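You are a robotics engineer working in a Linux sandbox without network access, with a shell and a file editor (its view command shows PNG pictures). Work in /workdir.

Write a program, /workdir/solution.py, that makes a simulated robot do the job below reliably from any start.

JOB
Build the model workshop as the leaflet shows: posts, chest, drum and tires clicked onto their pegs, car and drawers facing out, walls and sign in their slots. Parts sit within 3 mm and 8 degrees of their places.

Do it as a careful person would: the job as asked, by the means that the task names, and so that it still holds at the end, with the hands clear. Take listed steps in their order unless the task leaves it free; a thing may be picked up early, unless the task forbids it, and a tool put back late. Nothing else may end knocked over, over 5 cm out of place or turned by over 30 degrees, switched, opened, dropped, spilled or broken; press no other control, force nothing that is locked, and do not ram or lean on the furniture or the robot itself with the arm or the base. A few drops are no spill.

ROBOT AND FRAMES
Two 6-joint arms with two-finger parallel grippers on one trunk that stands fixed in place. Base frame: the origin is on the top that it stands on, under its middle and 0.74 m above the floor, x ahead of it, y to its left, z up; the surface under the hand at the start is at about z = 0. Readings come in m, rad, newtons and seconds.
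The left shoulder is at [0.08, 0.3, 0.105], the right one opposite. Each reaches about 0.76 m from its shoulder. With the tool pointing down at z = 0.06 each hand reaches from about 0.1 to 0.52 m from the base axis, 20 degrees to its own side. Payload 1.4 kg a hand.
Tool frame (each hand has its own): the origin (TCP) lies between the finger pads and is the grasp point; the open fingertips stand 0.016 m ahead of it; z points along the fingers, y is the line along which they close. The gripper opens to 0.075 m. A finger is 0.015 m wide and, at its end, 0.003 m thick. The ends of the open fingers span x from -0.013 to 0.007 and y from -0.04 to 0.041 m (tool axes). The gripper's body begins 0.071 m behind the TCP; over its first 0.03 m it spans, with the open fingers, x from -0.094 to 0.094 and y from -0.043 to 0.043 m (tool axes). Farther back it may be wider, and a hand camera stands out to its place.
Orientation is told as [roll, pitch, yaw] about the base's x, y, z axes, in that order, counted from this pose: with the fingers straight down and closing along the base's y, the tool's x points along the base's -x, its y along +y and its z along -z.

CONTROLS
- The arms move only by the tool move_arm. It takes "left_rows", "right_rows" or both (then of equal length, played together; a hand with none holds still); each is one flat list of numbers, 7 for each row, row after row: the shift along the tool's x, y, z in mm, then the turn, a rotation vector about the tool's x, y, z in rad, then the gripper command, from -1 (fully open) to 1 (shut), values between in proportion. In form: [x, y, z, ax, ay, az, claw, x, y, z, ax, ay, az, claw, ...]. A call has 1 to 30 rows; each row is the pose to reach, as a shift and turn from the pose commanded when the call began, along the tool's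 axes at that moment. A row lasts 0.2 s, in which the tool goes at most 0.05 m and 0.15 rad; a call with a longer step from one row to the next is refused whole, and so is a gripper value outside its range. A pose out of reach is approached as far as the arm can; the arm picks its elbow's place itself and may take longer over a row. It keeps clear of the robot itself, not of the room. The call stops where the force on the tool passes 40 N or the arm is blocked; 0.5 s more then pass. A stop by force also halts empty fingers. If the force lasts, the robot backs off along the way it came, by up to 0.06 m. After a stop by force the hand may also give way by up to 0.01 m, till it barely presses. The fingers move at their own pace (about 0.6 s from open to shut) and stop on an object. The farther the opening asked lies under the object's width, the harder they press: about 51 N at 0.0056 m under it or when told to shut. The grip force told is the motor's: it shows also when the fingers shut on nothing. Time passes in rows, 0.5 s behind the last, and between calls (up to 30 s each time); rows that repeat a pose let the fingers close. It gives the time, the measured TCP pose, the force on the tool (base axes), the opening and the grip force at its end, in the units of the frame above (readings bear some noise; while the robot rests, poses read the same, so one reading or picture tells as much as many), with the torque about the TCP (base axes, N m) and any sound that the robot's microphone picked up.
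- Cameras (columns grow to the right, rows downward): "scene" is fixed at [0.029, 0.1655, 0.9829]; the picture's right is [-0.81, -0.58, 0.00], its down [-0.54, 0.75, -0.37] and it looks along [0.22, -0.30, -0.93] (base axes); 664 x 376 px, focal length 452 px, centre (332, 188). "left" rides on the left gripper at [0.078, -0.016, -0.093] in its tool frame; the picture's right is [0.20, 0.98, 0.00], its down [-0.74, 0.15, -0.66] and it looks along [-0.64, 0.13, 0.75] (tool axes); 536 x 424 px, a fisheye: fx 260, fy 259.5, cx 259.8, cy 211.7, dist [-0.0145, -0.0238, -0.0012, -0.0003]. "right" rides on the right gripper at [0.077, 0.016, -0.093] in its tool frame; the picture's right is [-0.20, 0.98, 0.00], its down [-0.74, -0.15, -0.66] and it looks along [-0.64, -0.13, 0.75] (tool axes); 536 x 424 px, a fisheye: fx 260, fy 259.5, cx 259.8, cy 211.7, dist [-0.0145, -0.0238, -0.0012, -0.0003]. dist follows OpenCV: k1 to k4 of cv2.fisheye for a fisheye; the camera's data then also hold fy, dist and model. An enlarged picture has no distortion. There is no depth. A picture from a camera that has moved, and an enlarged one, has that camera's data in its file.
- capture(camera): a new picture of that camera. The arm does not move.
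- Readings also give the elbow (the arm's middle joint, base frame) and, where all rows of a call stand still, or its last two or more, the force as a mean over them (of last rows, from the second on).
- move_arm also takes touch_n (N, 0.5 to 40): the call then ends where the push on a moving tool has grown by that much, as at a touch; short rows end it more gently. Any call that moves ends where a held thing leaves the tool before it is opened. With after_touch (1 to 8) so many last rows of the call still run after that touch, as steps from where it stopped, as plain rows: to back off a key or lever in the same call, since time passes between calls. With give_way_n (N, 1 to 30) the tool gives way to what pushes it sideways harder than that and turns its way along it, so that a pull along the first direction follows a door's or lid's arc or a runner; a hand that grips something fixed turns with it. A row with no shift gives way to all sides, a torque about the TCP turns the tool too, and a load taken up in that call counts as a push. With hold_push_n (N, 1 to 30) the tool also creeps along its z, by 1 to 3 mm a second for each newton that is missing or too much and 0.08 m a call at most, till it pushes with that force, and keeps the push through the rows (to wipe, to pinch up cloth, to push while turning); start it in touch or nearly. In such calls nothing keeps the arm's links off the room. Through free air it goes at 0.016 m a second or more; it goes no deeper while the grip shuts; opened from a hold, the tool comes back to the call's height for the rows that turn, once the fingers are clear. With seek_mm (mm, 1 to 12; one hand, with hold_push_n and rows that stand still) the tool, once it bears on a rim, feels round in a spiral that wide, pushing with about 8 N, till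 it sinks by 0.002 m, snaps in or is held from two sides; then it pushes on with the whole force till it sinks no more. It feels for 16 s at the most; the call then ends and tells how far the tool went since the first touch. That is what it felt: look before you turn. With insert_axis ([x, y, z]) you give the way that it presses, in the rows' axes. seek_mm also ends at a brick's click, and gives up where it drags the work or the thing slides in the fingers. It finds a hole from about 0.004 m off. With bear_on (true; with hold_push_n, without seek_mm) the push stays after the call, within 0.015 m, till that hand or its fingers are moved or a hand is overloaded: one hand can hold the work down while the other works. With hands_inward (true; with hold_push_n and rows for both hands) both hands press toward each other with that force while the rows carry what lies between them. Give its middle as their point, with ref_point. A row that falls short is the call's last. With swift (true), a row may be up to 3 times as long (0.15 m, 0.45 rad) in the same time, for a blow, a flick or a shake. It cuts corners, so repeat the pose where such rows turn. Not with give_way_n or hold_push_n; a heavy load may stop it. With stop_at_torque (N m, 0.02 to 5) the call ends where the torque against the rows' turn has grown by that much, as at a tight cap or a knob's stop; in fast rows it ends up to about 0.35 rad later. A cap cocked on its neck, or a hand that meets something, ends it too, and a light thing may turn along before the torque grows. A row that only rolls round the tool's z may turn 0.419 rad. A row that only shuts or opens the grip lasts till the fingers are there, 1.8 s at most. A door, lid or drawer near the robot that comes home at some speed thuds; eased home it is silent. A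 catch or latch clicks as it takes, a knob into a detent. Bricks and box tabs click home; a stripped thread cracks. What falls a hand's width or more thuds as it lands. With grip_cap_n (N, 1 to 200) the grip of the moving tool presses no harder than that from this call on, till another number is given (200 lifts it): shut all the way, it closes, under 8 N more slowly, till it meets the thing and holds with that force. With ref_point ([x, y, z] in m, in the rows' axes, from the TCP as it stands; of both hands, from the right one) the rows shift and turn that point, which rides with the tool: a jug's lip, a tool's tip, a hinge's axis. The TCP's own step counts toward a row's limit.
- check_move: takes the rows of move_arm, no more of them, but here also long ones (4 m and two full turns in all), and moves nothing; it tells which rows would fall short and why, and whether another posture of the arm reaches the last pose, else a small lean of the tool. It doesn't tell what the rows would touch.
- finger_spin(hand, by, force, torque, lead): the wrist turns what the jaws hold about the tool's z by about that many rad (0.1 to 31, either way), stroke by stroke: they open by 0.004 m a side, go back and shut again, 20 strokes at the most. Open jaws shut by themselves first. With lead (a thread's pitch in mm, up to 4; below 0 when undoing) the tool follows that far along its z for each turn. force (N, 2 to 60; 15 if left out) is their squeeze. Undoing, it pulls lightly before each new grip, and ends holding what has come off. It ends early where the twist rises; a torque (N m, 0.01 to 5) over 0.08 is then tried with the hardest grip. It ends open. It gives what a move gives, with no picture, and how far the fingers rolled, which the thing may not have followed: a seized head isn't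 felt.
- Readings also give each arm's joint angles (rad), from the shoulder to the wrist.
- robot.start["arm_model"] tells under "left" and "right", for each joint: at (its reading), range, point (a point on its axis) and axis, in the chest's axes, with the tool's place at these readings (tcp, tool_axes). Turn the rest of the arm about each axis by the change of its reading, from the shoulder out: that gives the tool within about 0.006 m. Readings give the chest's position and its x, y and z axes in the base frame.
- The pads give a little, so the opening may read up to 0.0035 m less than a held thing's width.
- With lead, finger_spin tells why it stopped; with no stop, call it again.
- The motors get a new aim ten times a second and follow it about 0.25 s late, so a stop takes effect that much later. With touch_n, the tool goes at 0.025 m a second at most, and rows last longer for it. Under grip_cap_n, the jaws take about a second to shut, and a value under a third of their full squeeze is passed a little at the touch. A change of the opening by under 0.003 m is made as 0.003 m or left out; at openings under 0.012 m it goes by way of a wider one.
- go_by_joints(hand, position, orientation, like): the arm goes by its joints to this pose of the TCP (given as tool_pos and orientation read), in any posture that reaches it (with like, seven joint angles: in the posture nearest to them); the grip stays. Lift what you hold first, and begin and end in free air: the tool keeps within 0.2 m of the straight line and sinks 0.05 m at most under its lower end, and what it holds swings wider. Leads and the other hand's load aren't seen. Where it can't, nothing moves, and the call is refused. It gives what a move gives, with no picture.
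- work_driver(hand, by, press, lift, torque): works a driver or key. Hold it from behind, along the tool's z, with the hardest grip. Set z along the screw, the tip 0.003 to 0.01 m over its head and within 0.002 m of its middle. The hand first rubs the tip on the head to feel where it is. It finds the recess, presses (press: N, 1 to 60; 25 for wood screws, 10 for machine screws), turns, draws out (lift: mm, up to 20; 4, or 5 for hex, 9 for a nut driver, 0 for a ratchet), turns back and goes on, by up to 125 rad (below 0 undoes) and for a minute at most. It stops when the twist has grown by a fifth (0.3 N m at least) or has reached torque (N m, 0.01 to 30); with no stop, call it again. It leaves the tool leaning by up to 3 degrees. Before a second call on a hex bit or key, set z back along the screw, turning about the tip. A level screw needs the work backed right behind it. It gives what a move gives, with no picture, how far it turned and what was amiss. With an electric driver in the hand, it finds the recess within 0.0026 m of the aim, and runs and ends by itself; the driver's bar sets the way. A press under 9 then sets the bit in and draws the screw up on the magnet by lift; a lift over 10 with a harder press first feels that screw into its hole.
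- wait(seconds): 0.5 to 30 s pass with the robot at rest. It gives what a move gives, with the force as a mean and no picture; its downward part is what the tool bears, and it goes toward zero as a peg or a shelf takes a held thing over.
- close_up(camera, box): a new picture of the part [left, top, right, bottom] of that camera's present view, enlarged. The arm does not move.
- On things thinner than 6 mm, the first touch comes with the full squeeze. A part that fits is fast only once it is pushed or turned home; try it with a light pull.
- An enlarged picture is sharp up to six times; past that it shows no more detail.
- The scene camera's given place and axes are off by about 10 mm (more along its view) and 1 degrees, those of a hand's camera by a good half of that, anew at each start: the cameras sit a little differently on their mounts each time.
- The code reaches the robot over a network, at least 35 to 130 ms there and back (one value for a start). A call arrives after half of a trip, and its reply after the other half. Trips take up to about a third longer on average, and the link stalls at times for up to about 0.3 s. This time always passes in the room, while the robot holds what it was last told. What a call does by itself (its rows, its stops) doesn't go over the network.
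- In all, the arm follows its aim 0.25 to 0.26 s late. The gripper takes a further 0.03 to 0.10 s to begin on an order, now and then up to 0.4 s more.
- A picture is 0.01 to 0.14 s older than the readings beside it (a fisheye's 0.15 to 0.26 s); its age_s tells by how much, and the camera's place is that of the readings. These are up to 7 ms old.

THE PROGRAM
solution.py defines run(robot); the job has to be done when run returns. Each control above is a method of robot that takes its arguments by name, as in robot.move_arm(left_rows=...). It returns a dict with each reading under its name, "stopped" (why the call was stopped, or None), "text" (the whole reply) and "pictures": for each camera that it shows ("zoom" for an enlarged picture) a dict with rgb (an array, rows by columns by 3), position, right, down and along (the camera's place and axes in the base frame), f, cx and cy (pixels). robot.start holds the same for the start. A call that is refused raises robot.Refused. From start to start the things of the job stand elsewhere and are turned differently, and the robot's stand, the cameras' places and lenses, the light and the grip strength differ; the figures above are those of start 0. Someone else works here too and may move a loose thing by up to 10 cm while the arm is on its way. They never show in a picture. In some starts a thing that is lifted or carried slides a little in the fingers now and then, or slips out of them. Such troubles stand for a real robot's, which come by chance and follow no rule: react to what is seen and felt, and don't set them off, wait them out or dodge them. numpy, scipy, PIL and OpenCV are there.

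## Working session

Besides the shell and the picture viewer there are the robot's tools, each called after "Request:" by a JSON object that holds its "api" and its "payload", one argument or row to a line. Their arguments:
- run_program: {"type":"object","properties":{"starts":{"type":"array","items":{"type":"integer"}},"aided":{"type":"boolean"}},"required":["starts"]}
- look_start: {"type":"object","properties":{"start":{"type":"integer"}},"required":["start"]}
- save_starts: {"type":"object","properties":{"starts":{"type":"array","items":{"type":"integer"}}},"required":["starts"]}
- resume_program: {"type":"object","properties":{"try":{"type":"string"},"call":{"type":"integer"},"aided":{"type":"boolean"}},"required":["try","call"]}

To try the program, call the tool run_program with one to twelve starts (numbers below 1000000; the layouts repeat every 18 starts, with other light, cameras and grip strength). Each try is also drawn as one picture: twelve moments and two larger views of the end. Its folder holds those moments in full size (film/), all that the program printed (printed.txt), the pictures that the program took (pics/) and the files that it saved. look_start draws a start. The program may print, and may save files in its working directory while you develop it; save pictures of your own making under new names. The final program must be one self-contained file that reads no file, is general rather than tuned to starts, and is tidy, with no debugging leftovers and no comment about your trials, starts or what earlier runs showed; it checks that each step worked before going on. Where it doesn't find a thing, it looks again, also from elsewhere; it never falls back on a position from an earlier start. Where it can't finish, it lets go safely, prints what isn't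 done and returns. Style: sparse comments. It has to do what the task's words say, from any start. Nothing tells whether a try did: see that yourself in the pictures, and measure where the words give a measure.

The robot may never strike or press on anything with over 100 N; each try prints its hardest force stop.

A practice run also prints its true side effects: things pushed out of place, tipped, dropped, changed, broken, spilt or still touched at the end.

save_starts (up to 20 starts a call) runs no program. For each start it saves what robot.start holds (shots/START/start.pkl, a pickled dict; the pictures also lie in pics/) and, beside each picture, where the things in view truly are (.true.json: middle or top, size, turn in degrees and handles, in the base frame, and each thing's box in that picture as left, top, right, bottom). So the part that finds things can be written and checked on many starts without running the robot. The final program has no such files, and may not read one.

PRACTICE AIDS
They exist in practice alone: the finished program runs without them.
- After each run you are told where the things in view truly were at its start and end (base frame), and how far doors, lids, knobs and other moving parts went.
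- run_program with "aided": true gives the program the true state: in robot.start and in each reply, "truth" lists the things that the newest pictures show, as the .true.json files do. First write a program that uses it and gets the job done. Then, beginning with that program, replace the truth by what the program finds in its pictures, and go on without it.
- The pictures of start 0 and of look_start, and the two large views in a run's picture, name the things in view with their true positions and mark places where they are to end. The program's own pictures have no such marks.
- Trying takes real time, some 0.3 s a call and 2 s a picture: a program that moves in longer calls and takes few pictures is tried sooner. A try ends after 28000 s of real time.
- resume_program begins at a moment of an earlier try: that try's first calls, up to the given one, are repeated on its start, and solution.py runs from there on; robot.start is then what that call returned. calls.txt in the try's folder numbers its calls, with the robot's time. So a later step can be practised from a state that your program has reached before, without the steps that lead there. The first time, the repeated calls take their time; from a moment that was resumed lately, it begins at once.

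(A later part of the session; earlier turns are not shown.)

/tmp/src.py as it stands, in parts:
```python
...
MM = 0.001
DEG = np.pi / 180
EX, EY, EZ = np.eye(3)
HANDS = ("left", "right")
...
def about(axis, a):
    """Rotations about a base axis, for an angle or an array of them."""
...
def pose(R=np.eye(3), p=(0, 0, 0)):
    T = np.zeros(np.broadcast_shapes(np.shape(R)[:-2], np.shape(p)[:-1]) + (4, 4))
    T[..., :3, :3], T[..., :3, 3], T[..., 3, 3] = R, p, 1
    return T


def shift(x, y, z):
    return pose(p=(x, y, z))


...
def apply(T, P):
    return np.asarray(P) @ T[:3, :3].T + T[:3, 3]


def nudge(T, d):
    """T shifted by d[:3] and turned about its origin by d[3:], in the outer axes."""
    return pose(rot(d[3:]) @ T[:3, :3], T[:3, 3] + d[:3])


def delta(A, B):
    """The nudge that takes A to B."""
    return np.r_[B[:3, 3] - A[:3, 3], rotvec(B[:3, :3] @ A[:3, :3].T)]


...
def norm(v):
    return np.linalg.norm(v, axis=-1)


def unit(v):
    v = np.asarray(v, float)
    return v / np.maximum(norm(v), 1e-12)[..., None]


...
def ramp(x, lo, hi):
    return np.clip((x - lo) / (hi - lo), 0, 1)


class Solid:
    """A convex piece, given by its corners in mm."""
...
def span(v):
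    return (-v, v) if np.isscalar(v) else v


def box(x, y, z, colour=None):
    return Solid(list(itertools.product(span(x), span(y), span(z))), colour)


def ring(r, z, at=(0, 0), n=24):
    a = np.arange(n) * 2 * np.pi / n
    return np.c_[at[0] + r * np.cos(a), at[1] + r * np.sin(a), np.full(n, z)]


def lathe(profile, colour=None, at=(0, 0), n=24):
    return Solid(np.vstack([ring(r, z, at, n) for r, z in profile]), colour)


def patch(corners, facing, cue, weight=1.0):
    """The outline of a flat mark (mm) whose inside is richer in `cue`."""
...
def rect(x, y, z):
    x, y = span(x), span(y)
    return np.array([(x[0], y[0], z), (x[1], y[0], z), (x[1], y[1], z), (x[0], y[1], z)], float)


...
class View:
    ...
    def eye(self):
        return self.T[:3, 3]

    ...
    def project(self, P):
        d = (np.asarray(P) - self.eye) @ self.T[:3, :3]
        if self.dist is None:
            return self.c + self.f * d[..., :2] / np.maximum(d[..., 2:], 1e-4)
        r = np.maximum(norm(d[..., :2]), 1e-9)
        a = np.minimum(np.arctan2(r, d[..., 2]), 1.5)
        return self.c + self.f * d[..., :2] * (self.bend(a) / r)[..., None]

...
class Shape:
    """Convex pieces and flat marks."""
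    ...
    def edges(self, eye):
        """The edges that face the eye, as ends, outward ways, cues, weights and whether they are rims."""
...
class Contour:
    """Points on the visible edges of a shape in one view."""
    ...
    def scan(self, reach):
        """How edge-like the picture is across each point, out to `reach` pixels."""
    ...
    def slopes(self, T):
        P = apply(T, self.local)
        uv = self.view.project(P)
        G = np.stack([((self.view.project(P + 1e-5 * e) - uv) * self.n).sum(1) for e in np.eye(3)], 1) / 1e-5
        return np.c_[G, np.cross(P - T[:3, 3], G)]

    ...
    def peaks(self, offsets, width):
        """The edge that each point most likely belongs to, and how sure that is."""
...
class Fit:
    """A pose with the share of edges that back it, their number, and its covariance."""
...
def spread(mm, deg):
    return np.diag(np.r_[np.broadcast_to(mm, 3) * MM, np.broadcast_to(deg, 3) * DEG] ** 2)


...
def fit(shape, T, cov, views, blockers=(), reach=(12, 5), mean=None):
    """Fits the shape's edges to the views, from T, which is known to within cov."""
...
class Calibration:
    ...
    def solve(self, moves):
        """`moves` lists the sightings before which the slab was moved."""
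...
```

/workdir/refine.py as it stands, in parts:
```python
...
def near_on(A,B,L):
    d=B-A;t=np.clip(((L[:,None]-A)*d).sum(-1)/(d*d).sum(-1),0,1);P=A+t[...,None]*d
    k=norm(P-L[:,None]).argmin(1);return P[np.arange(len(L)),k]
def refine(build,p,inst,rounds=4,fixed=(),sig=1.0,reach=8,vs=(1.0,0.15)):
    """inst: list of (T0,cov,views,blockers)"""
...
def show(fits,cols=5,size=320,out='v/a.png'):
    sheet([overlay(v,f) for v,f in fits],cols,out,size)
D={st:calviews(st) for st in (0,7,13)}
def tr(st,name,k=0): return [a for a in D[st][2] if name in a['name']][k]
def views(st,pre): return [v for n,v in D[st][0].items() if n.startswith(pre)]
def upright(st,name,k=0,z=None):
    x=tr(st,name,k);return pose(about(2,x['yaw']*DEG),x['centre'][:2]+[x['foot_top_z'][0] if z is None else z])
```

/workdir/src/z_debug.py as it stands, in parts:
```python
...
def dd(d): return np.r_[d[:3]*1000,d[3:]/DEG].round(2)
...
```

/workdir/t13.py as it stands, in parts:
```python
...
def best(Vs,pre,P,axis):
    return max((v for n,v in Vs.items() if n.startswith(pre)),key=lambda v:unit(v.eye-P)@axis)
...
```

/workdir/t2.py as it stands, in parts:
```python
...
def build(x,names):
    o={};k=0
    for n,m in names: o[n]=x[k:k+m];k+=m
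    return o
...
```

View /workdir/v/a.png

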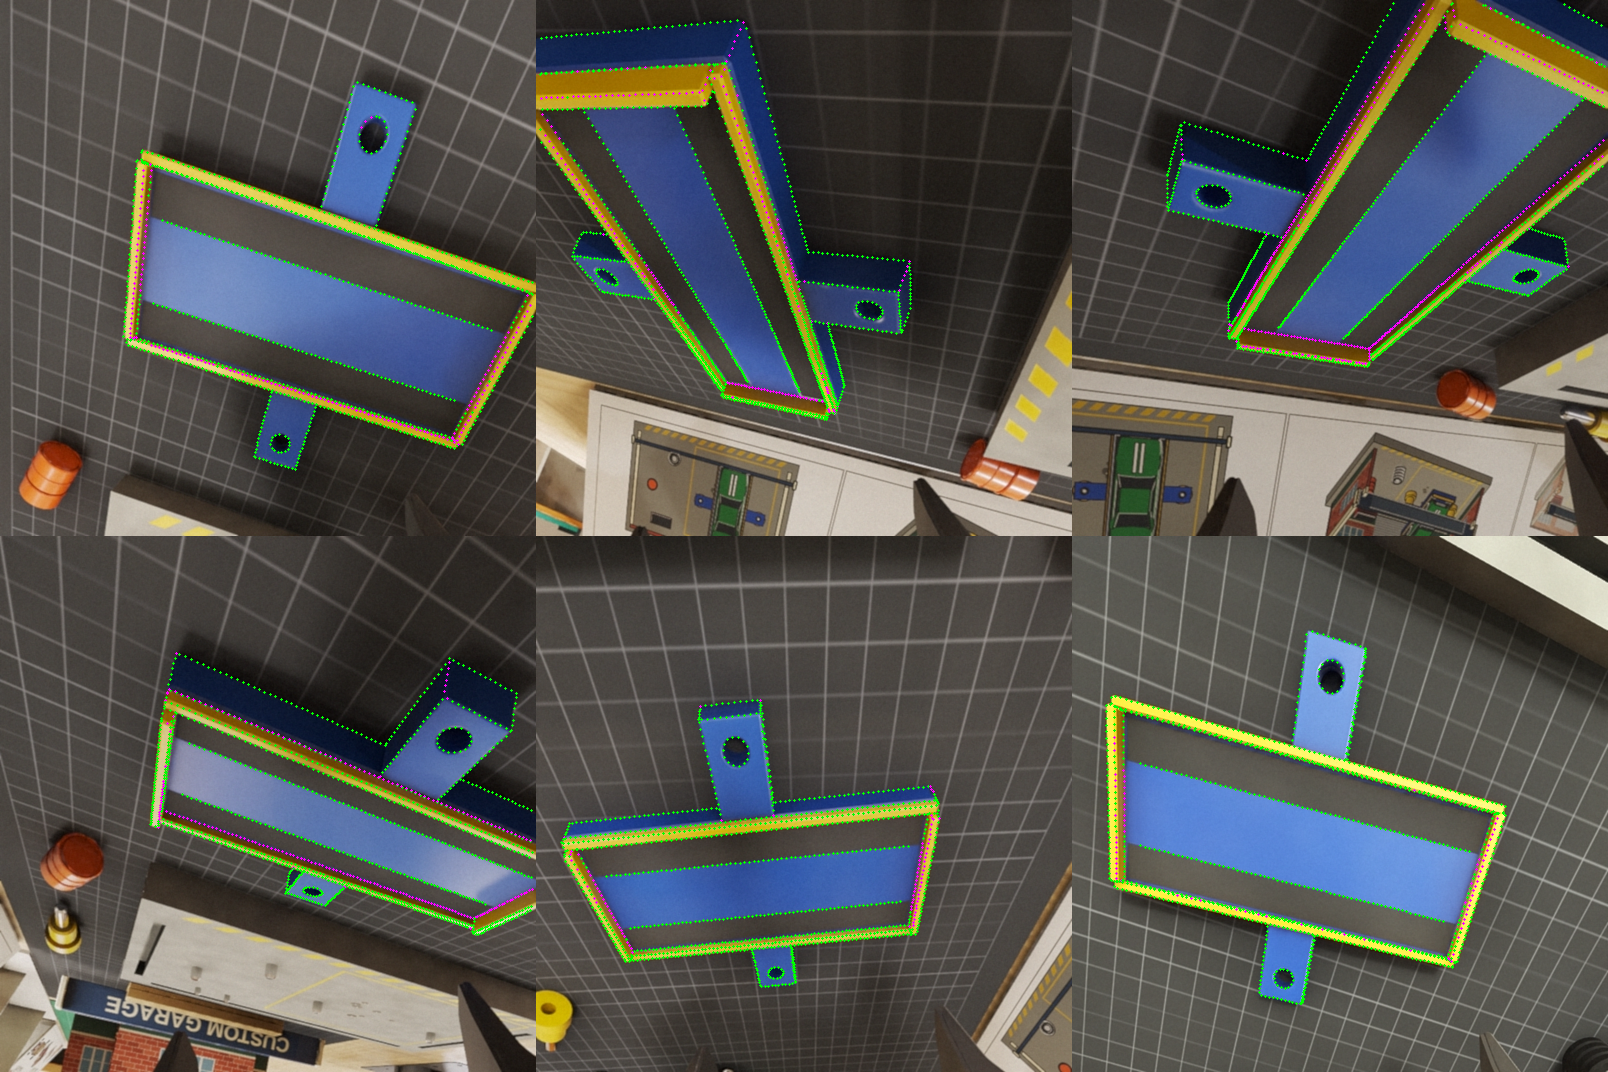

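View /workdir/v/b.png

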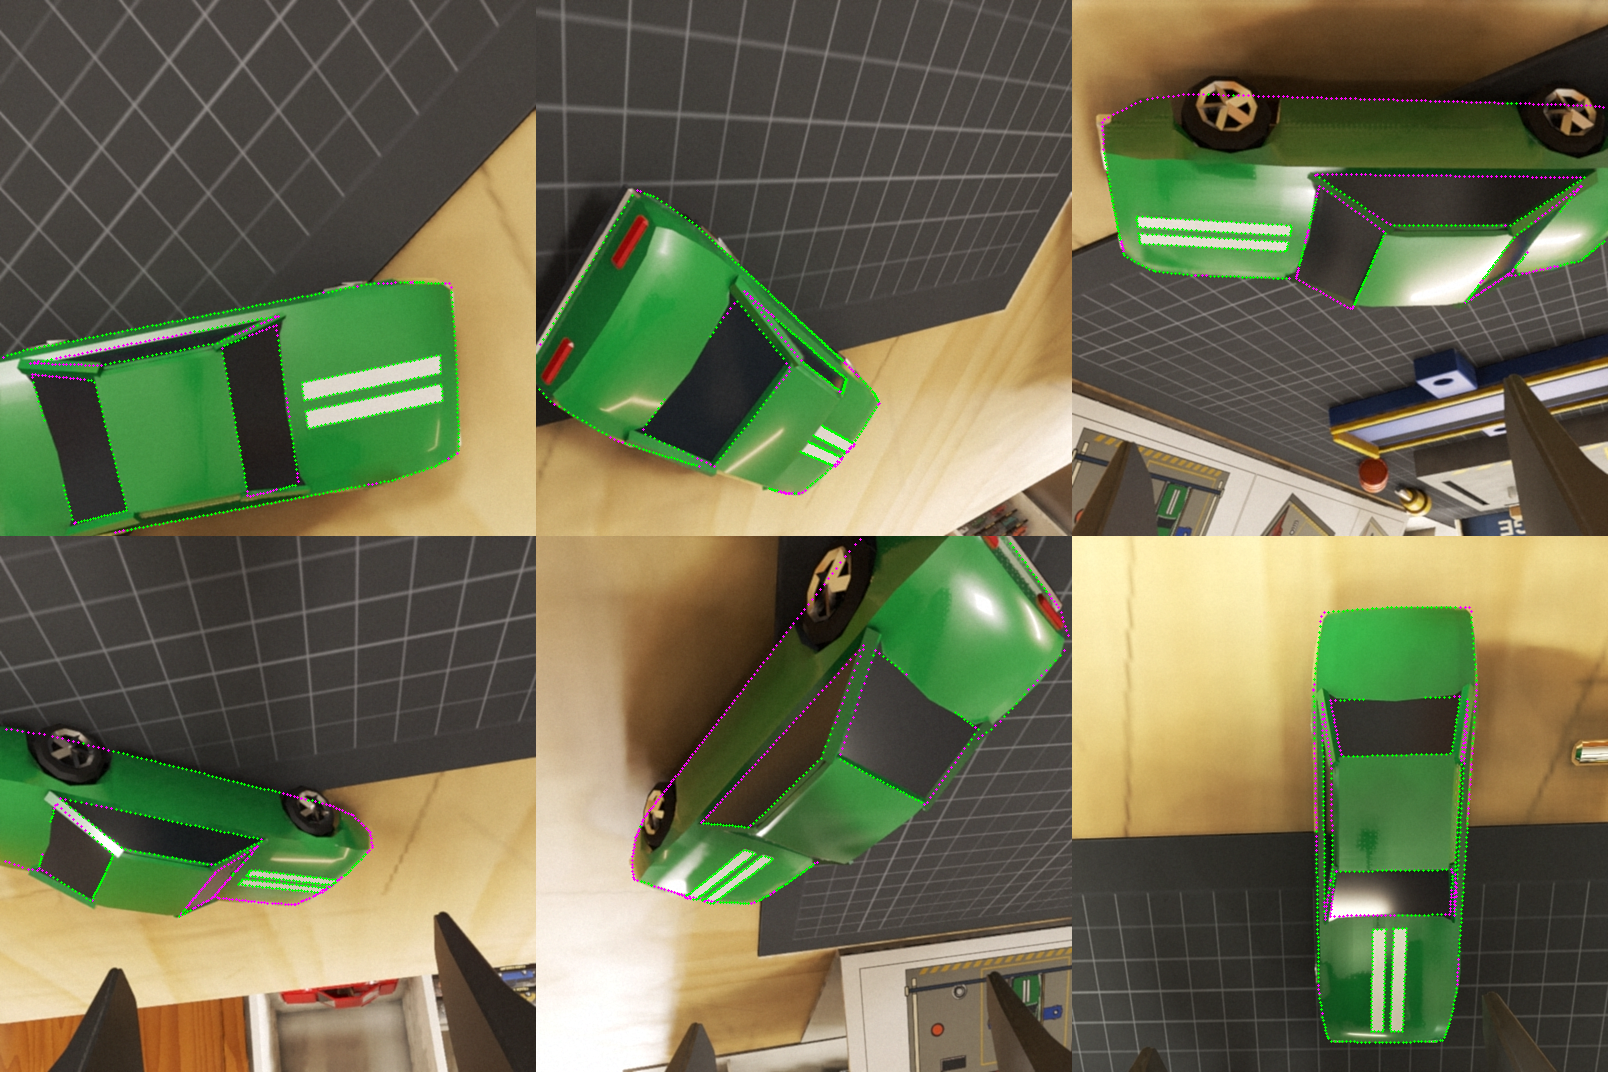

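```bash
cd /workdir && cat > t15.py <<'E'
from refine import *
def lying(st,name,build,p,h,zc,tilt=90,cov=spread((2,2,1),(3,3,3)),rolls=(0,)):
    x=tr(st,name);best=None
    for yaw in np.arange(0,360,15):
      for r in rolls:
        T=pose(about(2,yaw*DEG)@about(1,tilt*DEG)@about(2,r*DEG),x['centre'])@shift(0,0,-h/2*MM)
        f=fit(build(p),T,cov,views(st,name),[],(40,20,8,4))
        if best is None or f.count>best.count: best=f
    print(st,name,best.share,best.count,apply(best.T,[0,0,h/2*MM]),x['centre'],np.arccos(best.T[2,2])/DEG);return best.T
def post(p):
    globals().update(p)
    return Shape([lathe([(r0,0),(r0,h0-0.7),(r0-0.7,h0)],'yellow'),lathe([(r1-0.7,h0),(r1,h0+0.7),(r1,h1-0.7),(r1-0.7,h1)],'yellow'),lathe([(r2,h1),(r2,h2-1),(r2-1,h2)],'any')],patch(ring(hr,0,n=16),-EZ,'dark'))
p=dict(r0=9,h0=8,r1=7,h1=26,r2=2.8,h2=44,hr=2.8)
import sys
if 'post' in sys.argv:
    p,f,T=refine(post,p,[(lying(st,'post',post,p,44,0,97),spread((2,2,1),(3,3,3)),views(st,'post'),[]) for st in D if views(st,'post')],6,reach=12)
    show(f[:15],5,320)
def drum(p):
    globals().update(p)
    return Shape([lathe([(r0,0),(r0,h-1.2),(r1,h-1.2),(r1,h)],'orange')]+[lathe([(r0,z-0.6),(r1,z),(r0,z+0.6)],'any') for z in (z1,z2)],patch(ring(hr,0,n=16),-EZ,'dark'))
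p=dict(r0=7.7,r1=8.1,h=23,z1=8,z2=15,hr=2.6)
if 'drum' in sys.argv:
    p,f,T=refine(drum,p,[(lying(st,'drum',drum,p,23,0),spread((2,2,1),(3,3,3)),views(st,'drum'),[]) for st in D if views(st,'drum')],6,reach=12)
    f1=f
    def chest(p):
        globals().update(p)
        return Shape([box(cx,cy,(0,ch),'red')],[m for s in(-1,1) for m in patch(ring(hr,0,(s*hx,0),n=16),-EZ,'dark')]+patch(rect(tx,ty,th),EZ,'dark')+[m for s in(-1,1) for m in patch([(-16,s*cy,s0),(16,s*cy,s0),(16,s*cy,s1),(-16,s*cy,s1)],s*EY,'dark')[::2]])
    p=dict(cx=17,cy=7.7,ch=27,hr=2.6,hx=10,tx=16,ty=7,th=27.7,s0=5.6,s1=6.4)
    p,f,T=refine(chest,p,[(lying(st,'chest',chest,p,28,0,rolls=(90,)),spread((2,2,1),(3,3,3)),views(st,'chest'),[]) for st in D if views(st,'chest')],6,reach=12)
    f1+=f
    def tire(p):
        globals().update(p)
        return Shape([lathe([(r0-c,0),(r0,c),(r0,h-c),(r0-c,h)],'dark')],patch(ring(r1,h,n=16),EZ,'dark')+patch(ring(r2,hh,n=16),EZ,'light'))
    p=dict(r0=9.5,c=1.2,h=22,r1=5,r2=4,hh=21.8)
    p,f,T=refine(tire,p,[(upright(st,'tire'),spread((2,2,0.3),(.3,.3,3)),views(st,'tire'),[]) for st in D if views(st,'tire')],6,reach=12)
    show(f1+f,5,320,'v/b.png')
E
(python3 t15.py post &  python3 t15.py drum; wait)
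```

```text
0 post 0.23690451256533387 354.73946010217855 [ 0.178 -0.08   0.007] [0.178, -0.081, 0.007] 98.85872371257481
13 post 0.33449839328584274 383.6631156736541 [ 0.319 -0.406  0.009] [0.319, -0.403, 0.007] 96.37583291681787
{'r0': (9.53, 0.04), 'h0': (8.38, 0.07), 'r1': (7.02, 0.03), 'h1': (24.88, 0.13), 'r2': (2.86, 0.02), 'h2': (43.94, 0.16), 'hr': (3.13, 0.03)}
share [0.58 0.1  0.58 0.69 0.45 0.56 0.69 0.66 0.65 0.63] med px 0.51
  pose [ 0.13 -0.5   0.16  1.08  0.    0.67] views rms mm 1.3699999999999999
  pose [ 0.17  0.23 -0.08 -2.12 -0.57  0.11] views rms mm 1.16
13 drum 0.3831170023009143 543.6651939044887 [ 0.232 -0.265  0.011] [0.233, -0.262, 0.009] 90.53176654134043
{'r0': (7.84, 0.04), 'r1': (8.21, 0.04), 'h': (23.0, 0.1), 'z1': (7.99, 0.05), 'z2': (14.88, 0.08), 'hr': (3.05, 0.04)}
share [0.7  0.67 0.67 0.7  0.69] med px 0.7
  pose [ 0.19  1.01 -0.09 -0.11  0.09  0.15] views rms mm 1.27
7 chest 0.26064162223205545 689.8464860983706 [ 0.22  -0.113  0.01 ] [0.22, -0.11, 0.009] 91.89437352833966
{'cx': (16.79, 0.08), 'cy': (7.69, 0.04), 'ch': (27.31, 0.13), 'hr': (2.04, 0.05), 'hx': (9.9, 0.09), 'tx': (16.07, 0.08), 'ty': (7.22, 0.06), 'th': (28.08, 0.12), 's0': (5.29, 0.04), 's1': (6.5, 0.04)}
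share [0.21 0.79 0.54 0.47 0.75] med px 0.52
  pose [-0.17  1.38  0.22  0.34 -0.13 -0.19] views rms mm 1.41
{'r0': (9.43, 0.02), 'c': (0.93, 0.04), 'h': (22.27, 0.08), 'r1': (4.97, 0.02), 'r2': (4.0, 1.0), 'hh': (21.8, 1.0)}
share [0.73 0.78 0.59 0.5  0.63 0.63 0.81 0.67 0.69 0.79] med px 0.27
  pose [-0.4  -2.01  0.1  -0.34  0.33  1.16] views rms mm 1.1800000000000002
  pose [ 1.68 -1.13  0.06 -0.42 -0.13  0.71] views rms mm 0.85
```

```bash
cd /workdir && python3 -c "
import cv2,numpy as np
a=cv2.imread('v/a.png');b=cv2.imread('v/b.png');cv2.imwrite('v/c.png',np.vstack([a,b[:960]]))"
```

```text
(no output)
```

View /workdir/v/c.png

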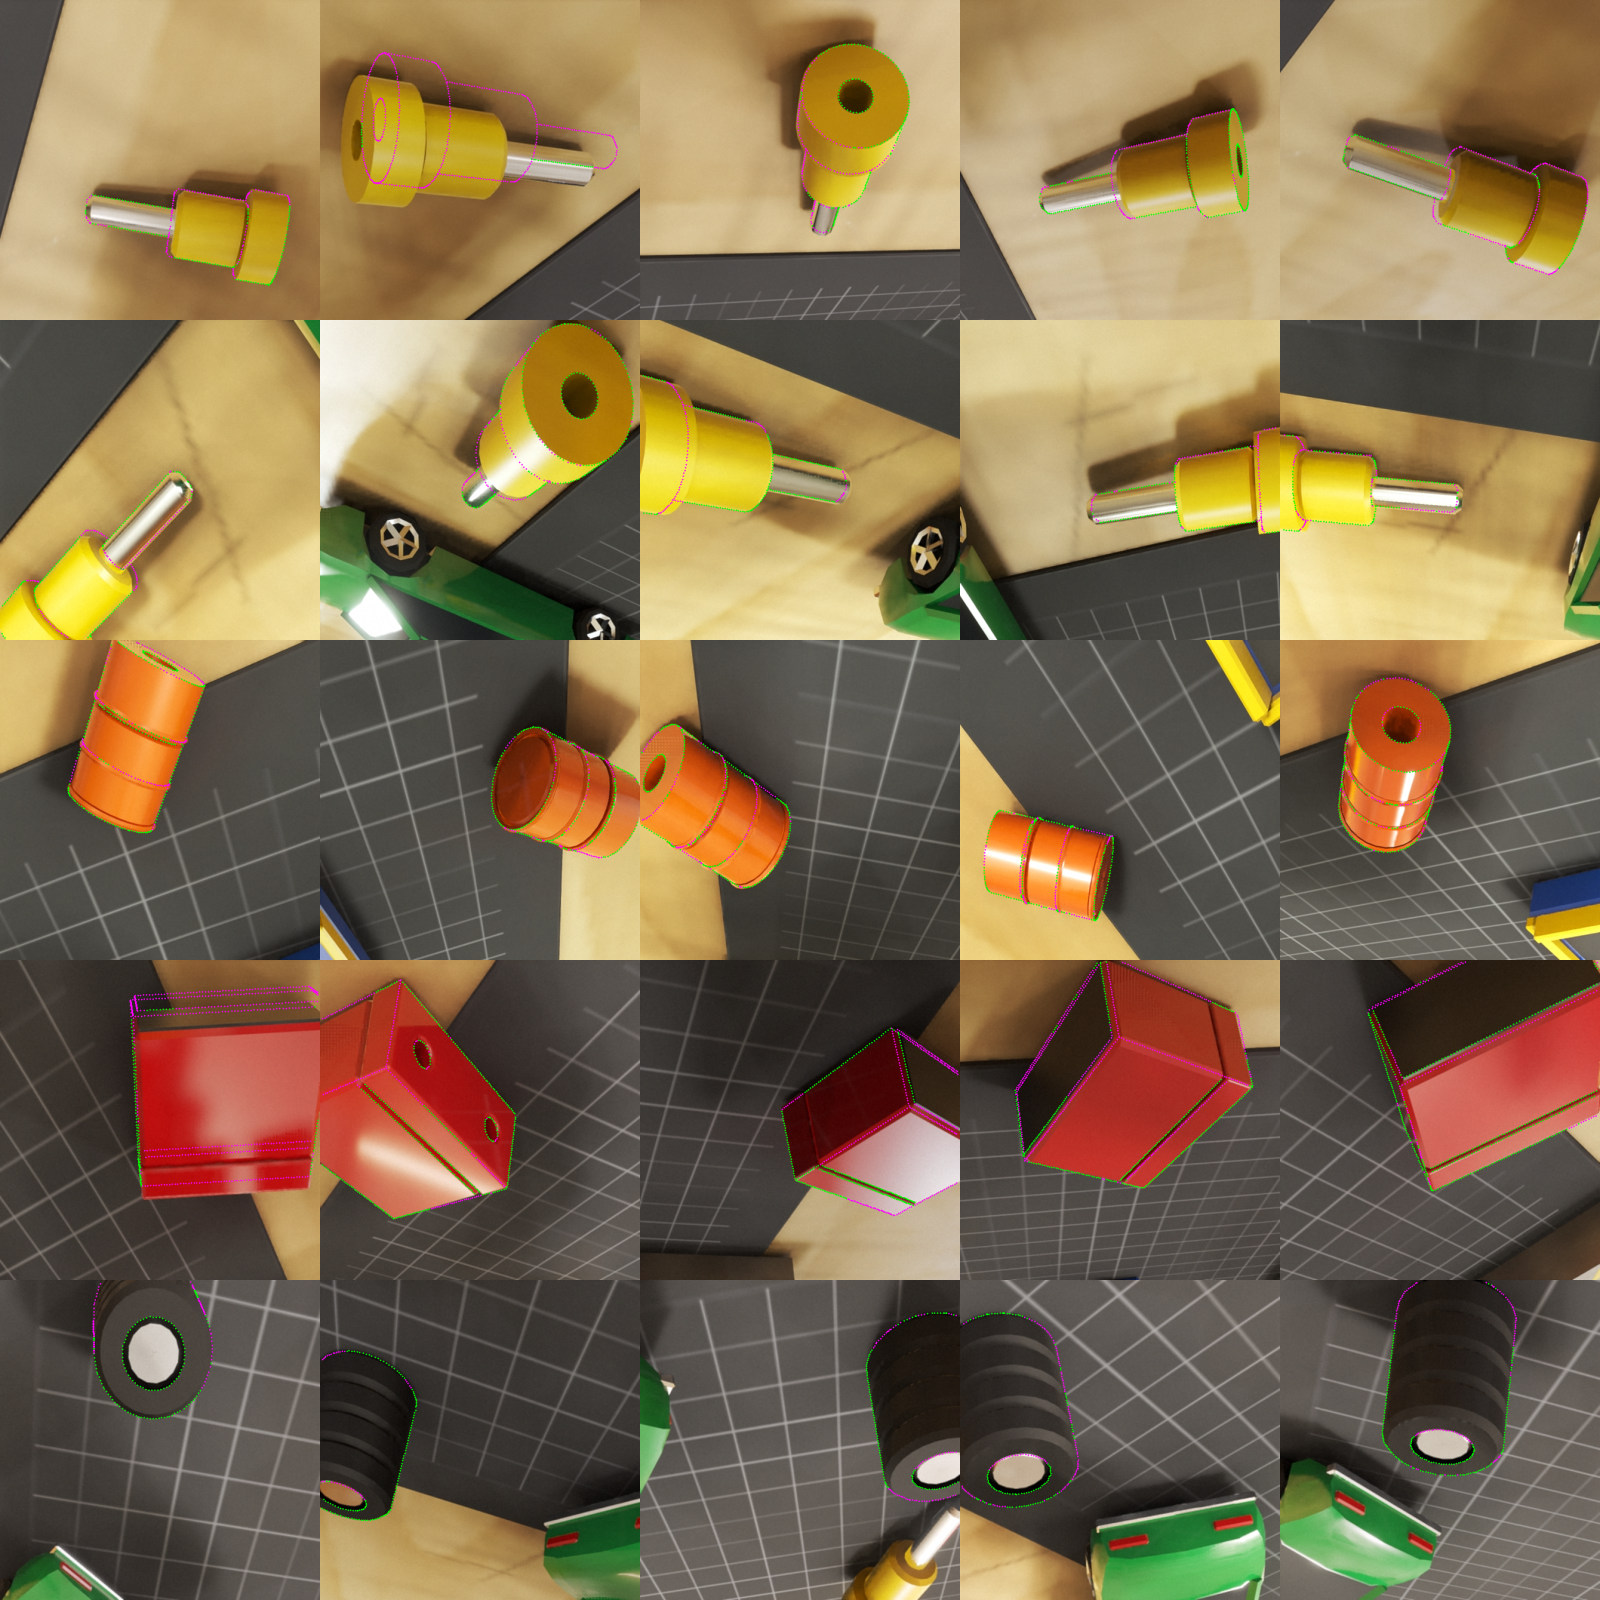

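```bash
cd /workdir && cat > t16.py <<'E'
from refine import *
import sys
def slab(p):
    globals().update(p)
    marks = patch(rect(bx, (by0, by1), 0), EZ, "dark")
    for side in (-1, 1):
        marks += patch(rect((side * sx0, side * sx1), (sy0,sy1), 0), EZ, "dark")
    for x, y in ((lx0, None), (lx1, None), (None, ly1), (None, ly0)):
        line = rect((lx0, lx1), (y - lw, y + lw), 0) if x is None else rect((x - lw, x + lw), (ly0, ly1), 0)
        marks += [m for m in patch(line, EZ, "paint", 0.7) if norm(m[1] - m[0]) > 0.01]
    for x in hx + hs * np.arange(15):
        marks += patch([(x, hy0, 0), (x + hw, hy0, 0), (x + hw+hk, hy1, 0), (x + hk, hy1, 0)], EZ, "paint", 0.7)
    marks += patch(rect(120, 80, 0), EZ, "any")
    pegs=[lathe([(r,0),(r,h)],'any',(x,y),12) for x,y,r,h in ((p0x,p0y,pr,ph),(p1x,p0y,pr,ph),(dx,dy,dr,dh),(tx,ty,dr,dh),(c0x,cy,cr,ch),(c1x,cy,cr,ch))]
    return Shape([box(120, 80, (-17, 0))]+pegs, marks,0)
if 'slab' in sys.argv:
    p=dict(bx=100,by0=68.2,by1=73.5,sx0=107.3,sx1=112.6,sy0=-56,sy1=56,lx0=-97,lx1=22.7,ly1=56.6,ly0=-67.2,lw=0.8,hx=-103.3,hs=13.86,hw=6.9,hk=5.1,hy0=-78,hy1=-71.5,p0x=-80.6,p0y=2.2,p1x=5.9,pr=2.7,ph=6,dx=82.6,dy=0,dr=2.7,dh=6,tx=52.7,ty=-43.6,c0x=52.5,c1x=72.3,cy=48.4,cr=1.8,ch=4.5)
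    p,f,T=refine(slab,p,[(D[st][1],spread((2,2,1),(.3,.3,1)),views(st,'slab'),[]) for st in D],5,reach=5)
    show(f[8:12],2,536)
    print([np.round(t[0][2,3],4) for t in T])
else:
    def faces(x,z,cue,w=1,keep=range(4)):
        x,z=span(x),span(z)
        return [m for s in(-1,1) for k,m in enumerate(patch([(x[0],s*2.5,z[0]),(x[1],s*2.5,z[0]),(x[1],s*2.5,z[1]),(x[0],s*2.5,z[1])],s*EY,cue,w)) if k in keep]
    def sidew(p):
        globals().update(p)
        S=[box(wx,2.5,(0,wz),'any'),Solid([(x,y,z) for y in(-ry,ry) for x,z in ((-wx,wz),(-wx,rz),(n0-3,rz),(n0,rz-3),(n0,wz))],'light'),Solid([(x,y,z) for y in(-ry,ry) for x,z in ((wx,wz),(wx,rz),(n1+3,rz),(n1,rz-3),(n1,wz))],'light')]
        return Shape(S,faces((a0,a1),(b0,b1),'light')+faces(wx,(s0,s1),'light',1,(0,2)),0)
    def longw(p):
        globals().update(p)
        return Shape([box(wx,2.5,(0,wz),'any')],faces((a0,a1),(b0,b1),'light')+faces((-a1,-a0),(b0,b1),'light')+faces(wx,(s0,s1),'light',1,(0,2))+faces(dx,(0,dz),'any',1,(1,2,3)),0.3)
    def sign(p):
        globals().update(p)
        return Shape([box(px,py,(0,pz),'blue')]+[box((s*px,s*cx),cy,(c0,c1),'light') for s in(-1,1)],[],0.3)
    sidep=dict(wx=68,wz=68,ry=2.5,rz=80,n0=-56.7,n1=-51,a0=-27.2,a1=27.2,b0=28,b1=54,s0=17,s1=19.5);longp=dict(wx=112.5,wz=80,a0=52,a1=97,b0=33.5,b1=64,s0=20.3,s1=23.2,dx=34,dz=62.3);signp=dict(px=117,py=2.5,pz=28,cx=122,cy=6,c0=0,c1=28)
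    def others(st,skip):
        L=upright(st,'long',z=0.0165)
        return [b for k,b in enumerate([(longw(longp),L,0.001),(sidew(sidep),L@shift(0,-.045,0),0.001),(sidew(sidep),L@shift(0,-.09,0),0.001),(sign(signp),upright(st,'sign'),0.001)]) if k!=skip]
    c=spread((2,2,0.5),(.5,.3,1))
    p,f1,T=refine(sidew,sidep,[(upright(st,'notched',1,0.0165),c,views(st,'side'),others(st,2)) for st in D],5,reach=6)
    p,f2,T=refine(longw,longp,[(upright(st,'long',0,0.0165),c,views(st,'long'),others(st,0)) for st in D],5,reach=6)
    p,f3,T=refine(sign,signp,[(upright(st,'sign'),c,views(st,'sign'),others(st,3)) for st in D],5,reach=6)
    show(f1[6:10]+f2[6:10]+f3[-6:-2],4,400,'v/b.png')
E
(python3 t16.py slab > /tmp/o1 &  python3 t16.py; wait); cat /tmp/o1
```

```text
{'wx': (68.16, 0.11), 'wz': (67.69, 0.15), 'ry': (2.68, 0.03), 'rz': (80.11, 0.16), 'n0': (-56.87, 0.15), 'n1': (-51.42, 0.14), 'a0': (-27.39, 0.11), 'a1': (27.52, 0.13), 'b0': (27.52, 0.12), 'b1': (54.48, 0.15), 's0': (17.17, 0.1), 's1': (19.84, 0.1)}
share [1.   0.75 0.72 0.94 0.88 0.98 0.93 0.76 0.97 0.94 0.99 0.78 0.95 0.95 0.96] med px 0.21
  pose [ 0.1  -0.1  -0.18  0.2   0.34  0.3 ] views rms mm 0.91
  pose [ 0.31  0.19  0.79  0.42 -0.09  0.44] views rms mm 1.23
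  pose [ 0.23  0.28 -0.05  0.51  0.07  0.31] views rms mm 0.7200000000000001
{'wx': (112.63, 0.17), 'wz': (79.9, 0.16), 'a0': (51.13, 0.15), 'a1': (97.17, 0.18), 'b0': (33.01, 0.16), 'b1': (64.0, 0.17), 's0': (20.15, 0.14), 's1': (23.32, 0.14), 'dx': (34.05, 0.13), 'dz': (62.0, 0.18)}
share [0.8  0.81 0.85 0.91 0.79 0.91 0.84 0.95 0.87 0.88 0.94 0.91 0.86 0.92 0.86] med px 0.31
  pose [ 0.14  0.94 -0.02  0.35  0.2   0.47] views rms mm 1.28
  pose [ 0.62  1.44  1.23  0.97 -0.1   0.49] views rms mm 1.4
  pose [-0.62  0.99  0.09  0.47  0.12  0.29] views rms mm 0.67
{'px': (116.46, 0.29), 'py': (2.2, 0.04), 'pz': (27.22, 0.18), 'cx': (121.55, 0.3), 'cy': (6.05, 0.11), 'c0': (0.42, 0.33), 'c1': (27.68, 0.26)}
share [0.71 0.4  0.41 0.49 0.93 0.51 0.58 0.48 0.45 0.51 0.57 0.25] med px 0.46
  pose [-0.48  1.07 -0.15  0.13  0.23  0.28] views rms mm 0.9700000000000001
  pose [-0.17  0.53  0.58  0.38  0.03  0.44] views rms mm 1.42
  pose [ 0.46 -0.96  0.1   0.12  0.1   0.48] views rms mm 0.64
{'bx': (99.88, 0.16), 'by0': (68.36, 0.03), 'by1': (73.34, 0.03), 'sx0': (107.23, 0.03), 'sx1': (112.28, 0.04), 'sy0': (-55.93, 0.21), 'sy1': (55.95, 0.17), 'lx0': (-97.11, 0.04), 'lx1': (22.24, 0.05), 'ly1': (56.67, 0.04), 'ly0': (-67.06, 0.03), 'lw': (0.91, 0.01), 'hx': (-104.61, 0.11), 'hs': (13.94, 0.02), 'hw': (7.26, 0.08), 'hk': (6.7, 0.15), 'hy0': (-77.83, 0.04), 'hy1': (-71.28, 0.04), 'p0x': (-80.77, 0.13), 'p0y': (1.96, 0.1), 'p1x': (5.2, 0.16), 'pr': (2.73, 0.08), 'ph': (5.74, 0.29), 'dx': (82.08, 0.13), 'dy': (0.09, 0.14), 'dr': (2.8, 0.08), 'dh': (5.52, 0.28), 'tx': (52.1, 0.15), 'ty': (-43.87, 0.15), 'c0x': (51.8, 0.2), 'c1x': (71.78, 0.2), 'cy': (47.95, 0.14), 'cr': (1.77, 0.11), 'ch': (3.27, 0.44)}
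share [0.96 0.95 0.93 0.91 0.97 0.97 0.96 0.91 0.96 0.97 0.96 0.94 0.96 0.97 0.94 0.9  0.96 0.97 0.91 0.96 0.97 0.96 0.96 0.97] med px 0.3
  pose [-0.05 -0.34  0.01  0.03 -0.05 -0.05] views rms mm 1.02
  pose [-0.04 -0.06  0.23  0.04  0.08  0.01] views rms mm 1.1199999999999999
  pose [-0.31 -0.25  0.1   0.04 -0.04 -0.03] views rms mm 1.06
[0.0181, 0.0183, 0.0182]
```

View /workdir/v/b.png

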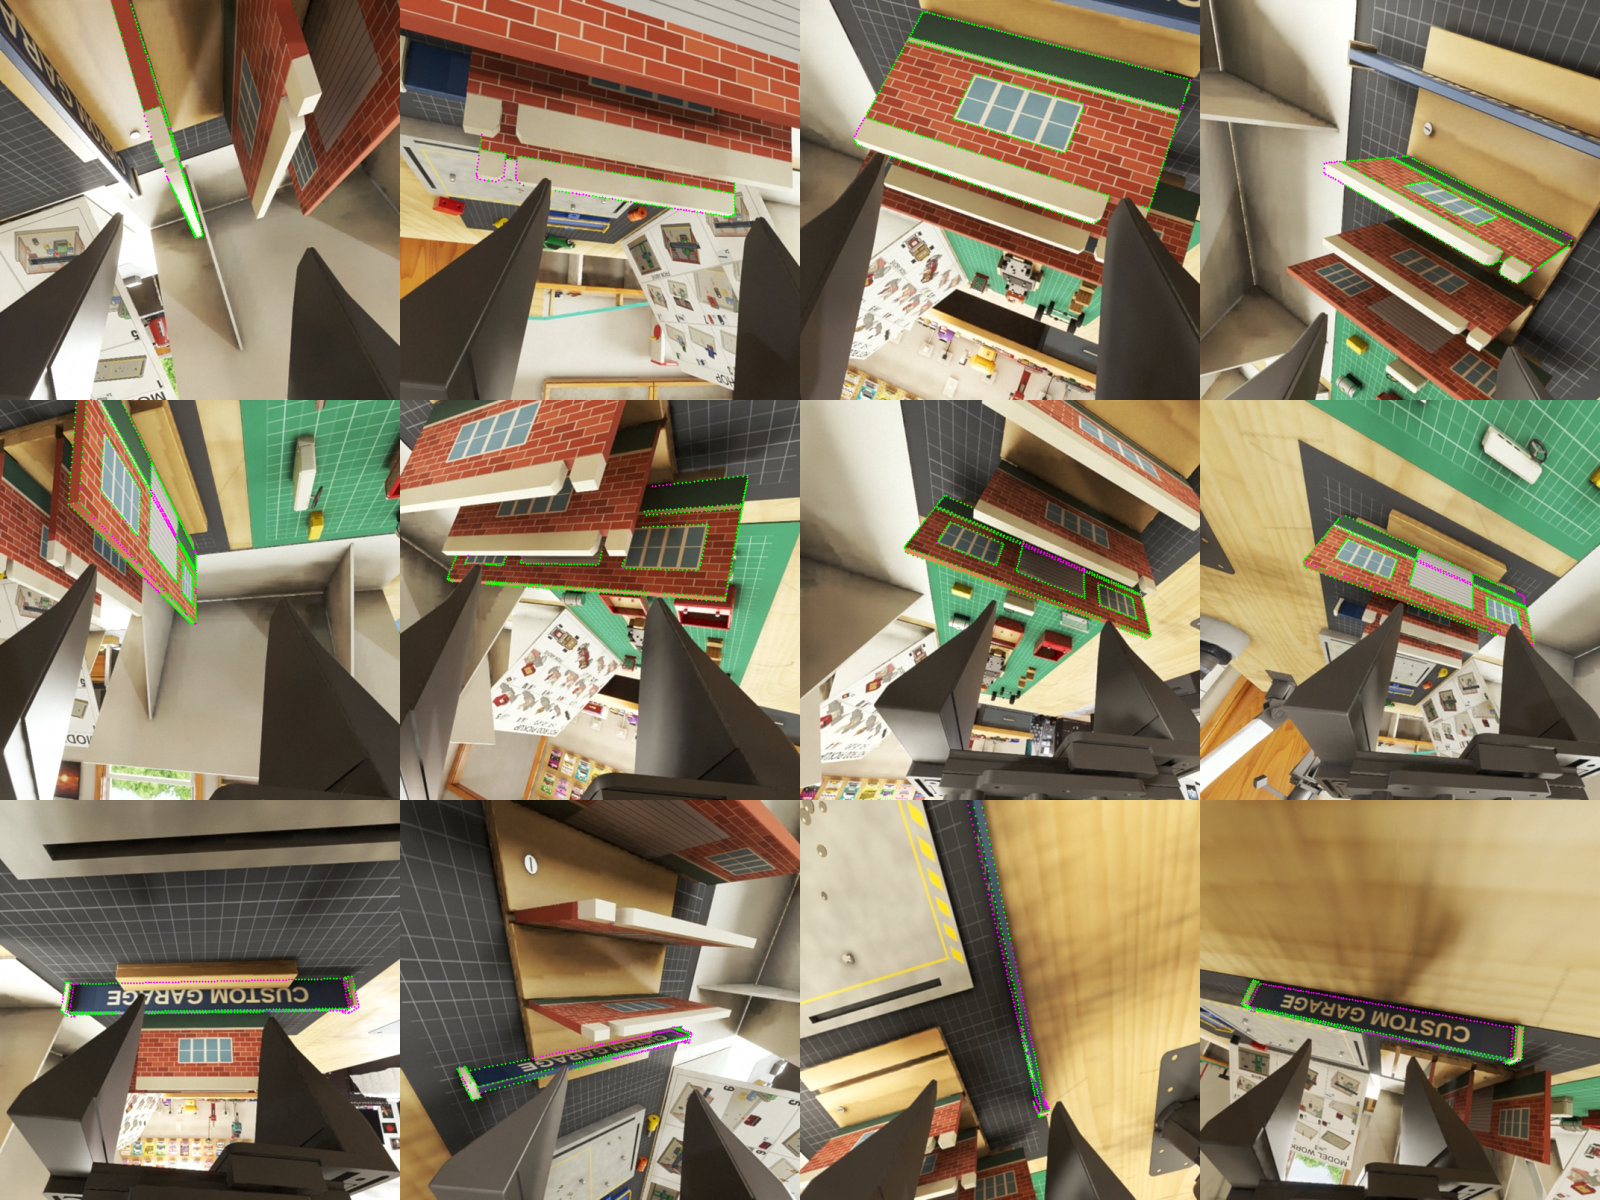

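View /workdir/v/a.png

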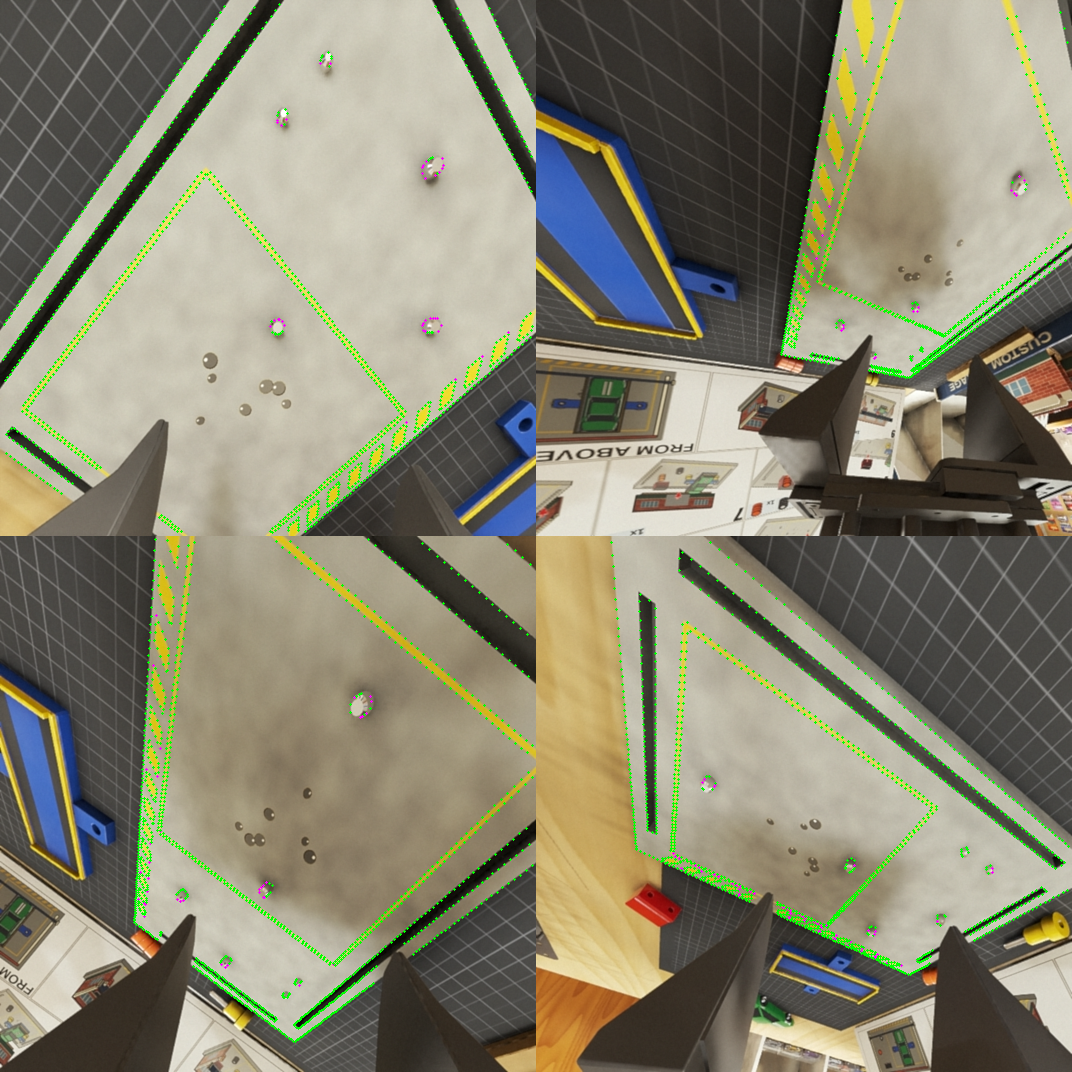

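```bash
cd /workdir && cat > t17.py <<'E'
from refine import *
def fing(p,w):
    globals().update(p)
    line=np.array([(6.5,ya,-48),(6.5,yb,-28),(6.5,yc,-8),(xt,yt,16),(xt,0,16),(xb,0,16),(xc,0,-13)])
    M=[]
    for s in(-1,1):
        P=(line*MM+[0,w/2,0])*[1,s,1]
        for a,b,o in zip(P,P[1:],((0,s,0),(0,s,0),(0,s,0),(0,0,1),(0,0,1),(-1,0,1))): M.append((a,b,unit(np.array(o,float)),unit(np.array([.6,0,-1])),'dark',1.0))
    return Shape([box(1,1,(-300,-299))],M)
p=dict(ya=21,yb=13.2,yc=5.5,xt=6,yt=2.2,xb=-4,xc=-27);names=list(p);p0=np.array(list(p.values()))
G=[(st,h,[D[st][0][f'fing{h}{w}'] for w in(75,45,20)]) for st in D for h in HANDS]
Ts=[]
for st,h,vs in G:
    for v in vs: v.T=v.arm.mount
    Ts.append(fit(fing(p,vs[0].width),np.eye(4),spread(3,0.6),vs[:1],[],(30,15,6,3)).T)
for it in range(5):
    n=len(names);N=n+36;H=np.zeros((N,N));g=np.zeros(N);H[:n,:n]=np.eye(n);g[:n]=p0-list(p.values());fits=[]
    for k,(st,h,vs) in enumerate(G):
        a=slice(n+6*k,n+6*k+6);I=inv(spread((0.7,0.7,5),(0.3,0.3,0.7)));H[a,a]+=I;g[a]-=I@delta(np.eye(4),Ts[k]);T=Ts[k]
        for v in vs:
            c=Contour(fing(p,v.width),T,v,[],4.0);c.scan(5);goal,sure=c.peaks(np.zeros(len(c.uv)),2.5);c.backed=sure*ramp(abs(goal),2.2,1.2)
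            w=0.1*sure/(1+(goal/2)**2)**2;J=np.zeros((len(goal),N));J[:,a]=c.slopes(T)
            for j,nm in enumerate(names):
                A,B=fing({**p,nm:p[nm]+.05},v.width).edges(v.eye)[:2];L=near_on(A,B,c.local);J[:,j]=((v.project(apply(T,L))-c.uv)*c.n).sum(1)/0.05
            H+=J.T@(J*w[:,None]);g+=J.T@(w*goal);fits.append((v,Fit(T,c.backed.mean(),contours=[c])))
    x=np.linalg.solve(H,g);p={k:p[k]+d for k,d in zip(names,x)};Ts=[nudge(T,x[n+6*k:n+6*k+6]) for k,T in enumerate(Ts)]
print({k:round(v,2) for k,v in p.items()},np.round([f.share for _,f in fits],2))
for (st,h,vs),T in zip(G,Ts):
    print(st,h,dd(delta(np.eye(4),T)),'width',vs[0].width)
    for v in vs: f=fit(fing(p,v.width),np.eye(4),spread(3,0.6),[v],[],(30,15,6,3));print('      ',dd(delta(T,f.T)),round(f.share,2),dd(np.sqrt(np.diag(f.cov))))
show(fits[:3]+fits[9:12],3,536)
E
python3 t17.py
```

```text
{'ya': 23.08, 'yb': 14.57, 'yc': 6.77, 'xt': 6.48, 'yt': 2.83, 'xb': -4.93, 'xc': -27.59} [0.91 0.85 0.74 0.86 0.9  0.76 0.83 0.86 0.65 0.86 0.88 0.73 0.88 0.85 0.74 0.93 0.93 0.77]
0 left [-0.28 -0.26 -1.78  0.09 -0.04 -0.09] width 0.075
       [-0.14  0.03  0.28  0.06 -0.04  0.05] 0.9 [0.15 0.14 0.27 0.22 0.24 0.35]
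       [ 0.23 -0.1  -0.63  0.05 -0.11  0.03] 0.87 [0.22 0.09 0.47 0.15 0.23 0.39]
       [ 0.23 -0.05 -0.51 -0.08 -0.09 -0.28] 0.75 [0.53 0.15 1.   0.12 0.27 0.34]
0 right [-0.41 -0.33 -1.5   0.04 -0.02 -0.36] width 0.075
       [-0.22  0.02  0.39  0.03 -0.02  0.04] 0.84 [0.17 0.16 0.3  0.22 0.28 0.38]
       [ 0.06  0.07 -0.26  0.04 -0.11  0.14] 0.9 [0.23 0.1  0.44 0.14 0.25 0.39]
       [ 0.57  0.1  -0.97  0.07 -0.07  0.37] 0.75 [0.59 0.14 1.03 0.14 0.31 0.4 ]
7 left [ 0.01  0.55 -2.11  0.03  0.04 -0.22] width 0.0749
       [0.03 0.04 0.12 0.03 0.06 0.07] 0.82 [0.17 0.16 0.31 0.27 0.28 0.37]
       [-0.01  0.04  0.09  0.08  0.06  0.14] 0.87 [0.21 0.1  0.43 0.17 0.23 0.39]
       [ 0.51 -0.16 -0.83 -0.03 -0.01  0.  ] 0.66 [0.53 0.22 1.05 0.16 0.29 0.43]
7 right [-0.52 -0.06 -1.73 -0.09 -0.04 -0.12] width 0.0749
       [-0.08 -0.02  0.25 -0.05 -0.07 -0.03] 0.85 [0.15 0.15 0.29 0.21 0.25 0.36]
       [-0.18  0.01  0.26 -0.04  0.03 -0.01] 0.87 [0.23 0.09 0.45 0.14 0.24 0.38]
       [ 0.7   0.12 -1.11  0.04 -0.09  0.16] 0.74 [0.56 0.12 0.96 0.12 0.26 0.38]
13 left [ 0.03 -0.64 -1.53  0.04  0.   -0.09] width 0.0751
       [-0.1   0.06  0.32  0.1   0.06  0.13] 0.87 [0.15 0.16 0.3  0.23 0.25 0.36]
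       [ 0.31 -0.09 -0.61  0.02  0.03 -0.01] 0.83 [0.21 0.09 0.4  0.15 0.24 0.36]
       [ 0.41 -0.09 -0.72 -0.04 -0.04 -0.18] 0.75 [0.54 0.14 0.96 0.13 0.26 0.4 ]
13 right [-0.68  0.25 -1.53 -0.01  0.01  0.01] width 0.0751
       [-0.16 -0.1   0.43 -0.07  0.03 -0.12] 0.91 [0.17 0.16 0.29 0.22 0.27 0.4 ]
       [ 0.2   0.06 -0.35 -0.04 -0.01 -0.05] 0.93 [0.23 0.09 0.39 0.13 0.24 0.36]
       [ 0.57  0.19 -0.94  0.04 -0.03  0.14] 0.76 [0.62 0.18 0.96 0.14 0.27 0.4 ]
```

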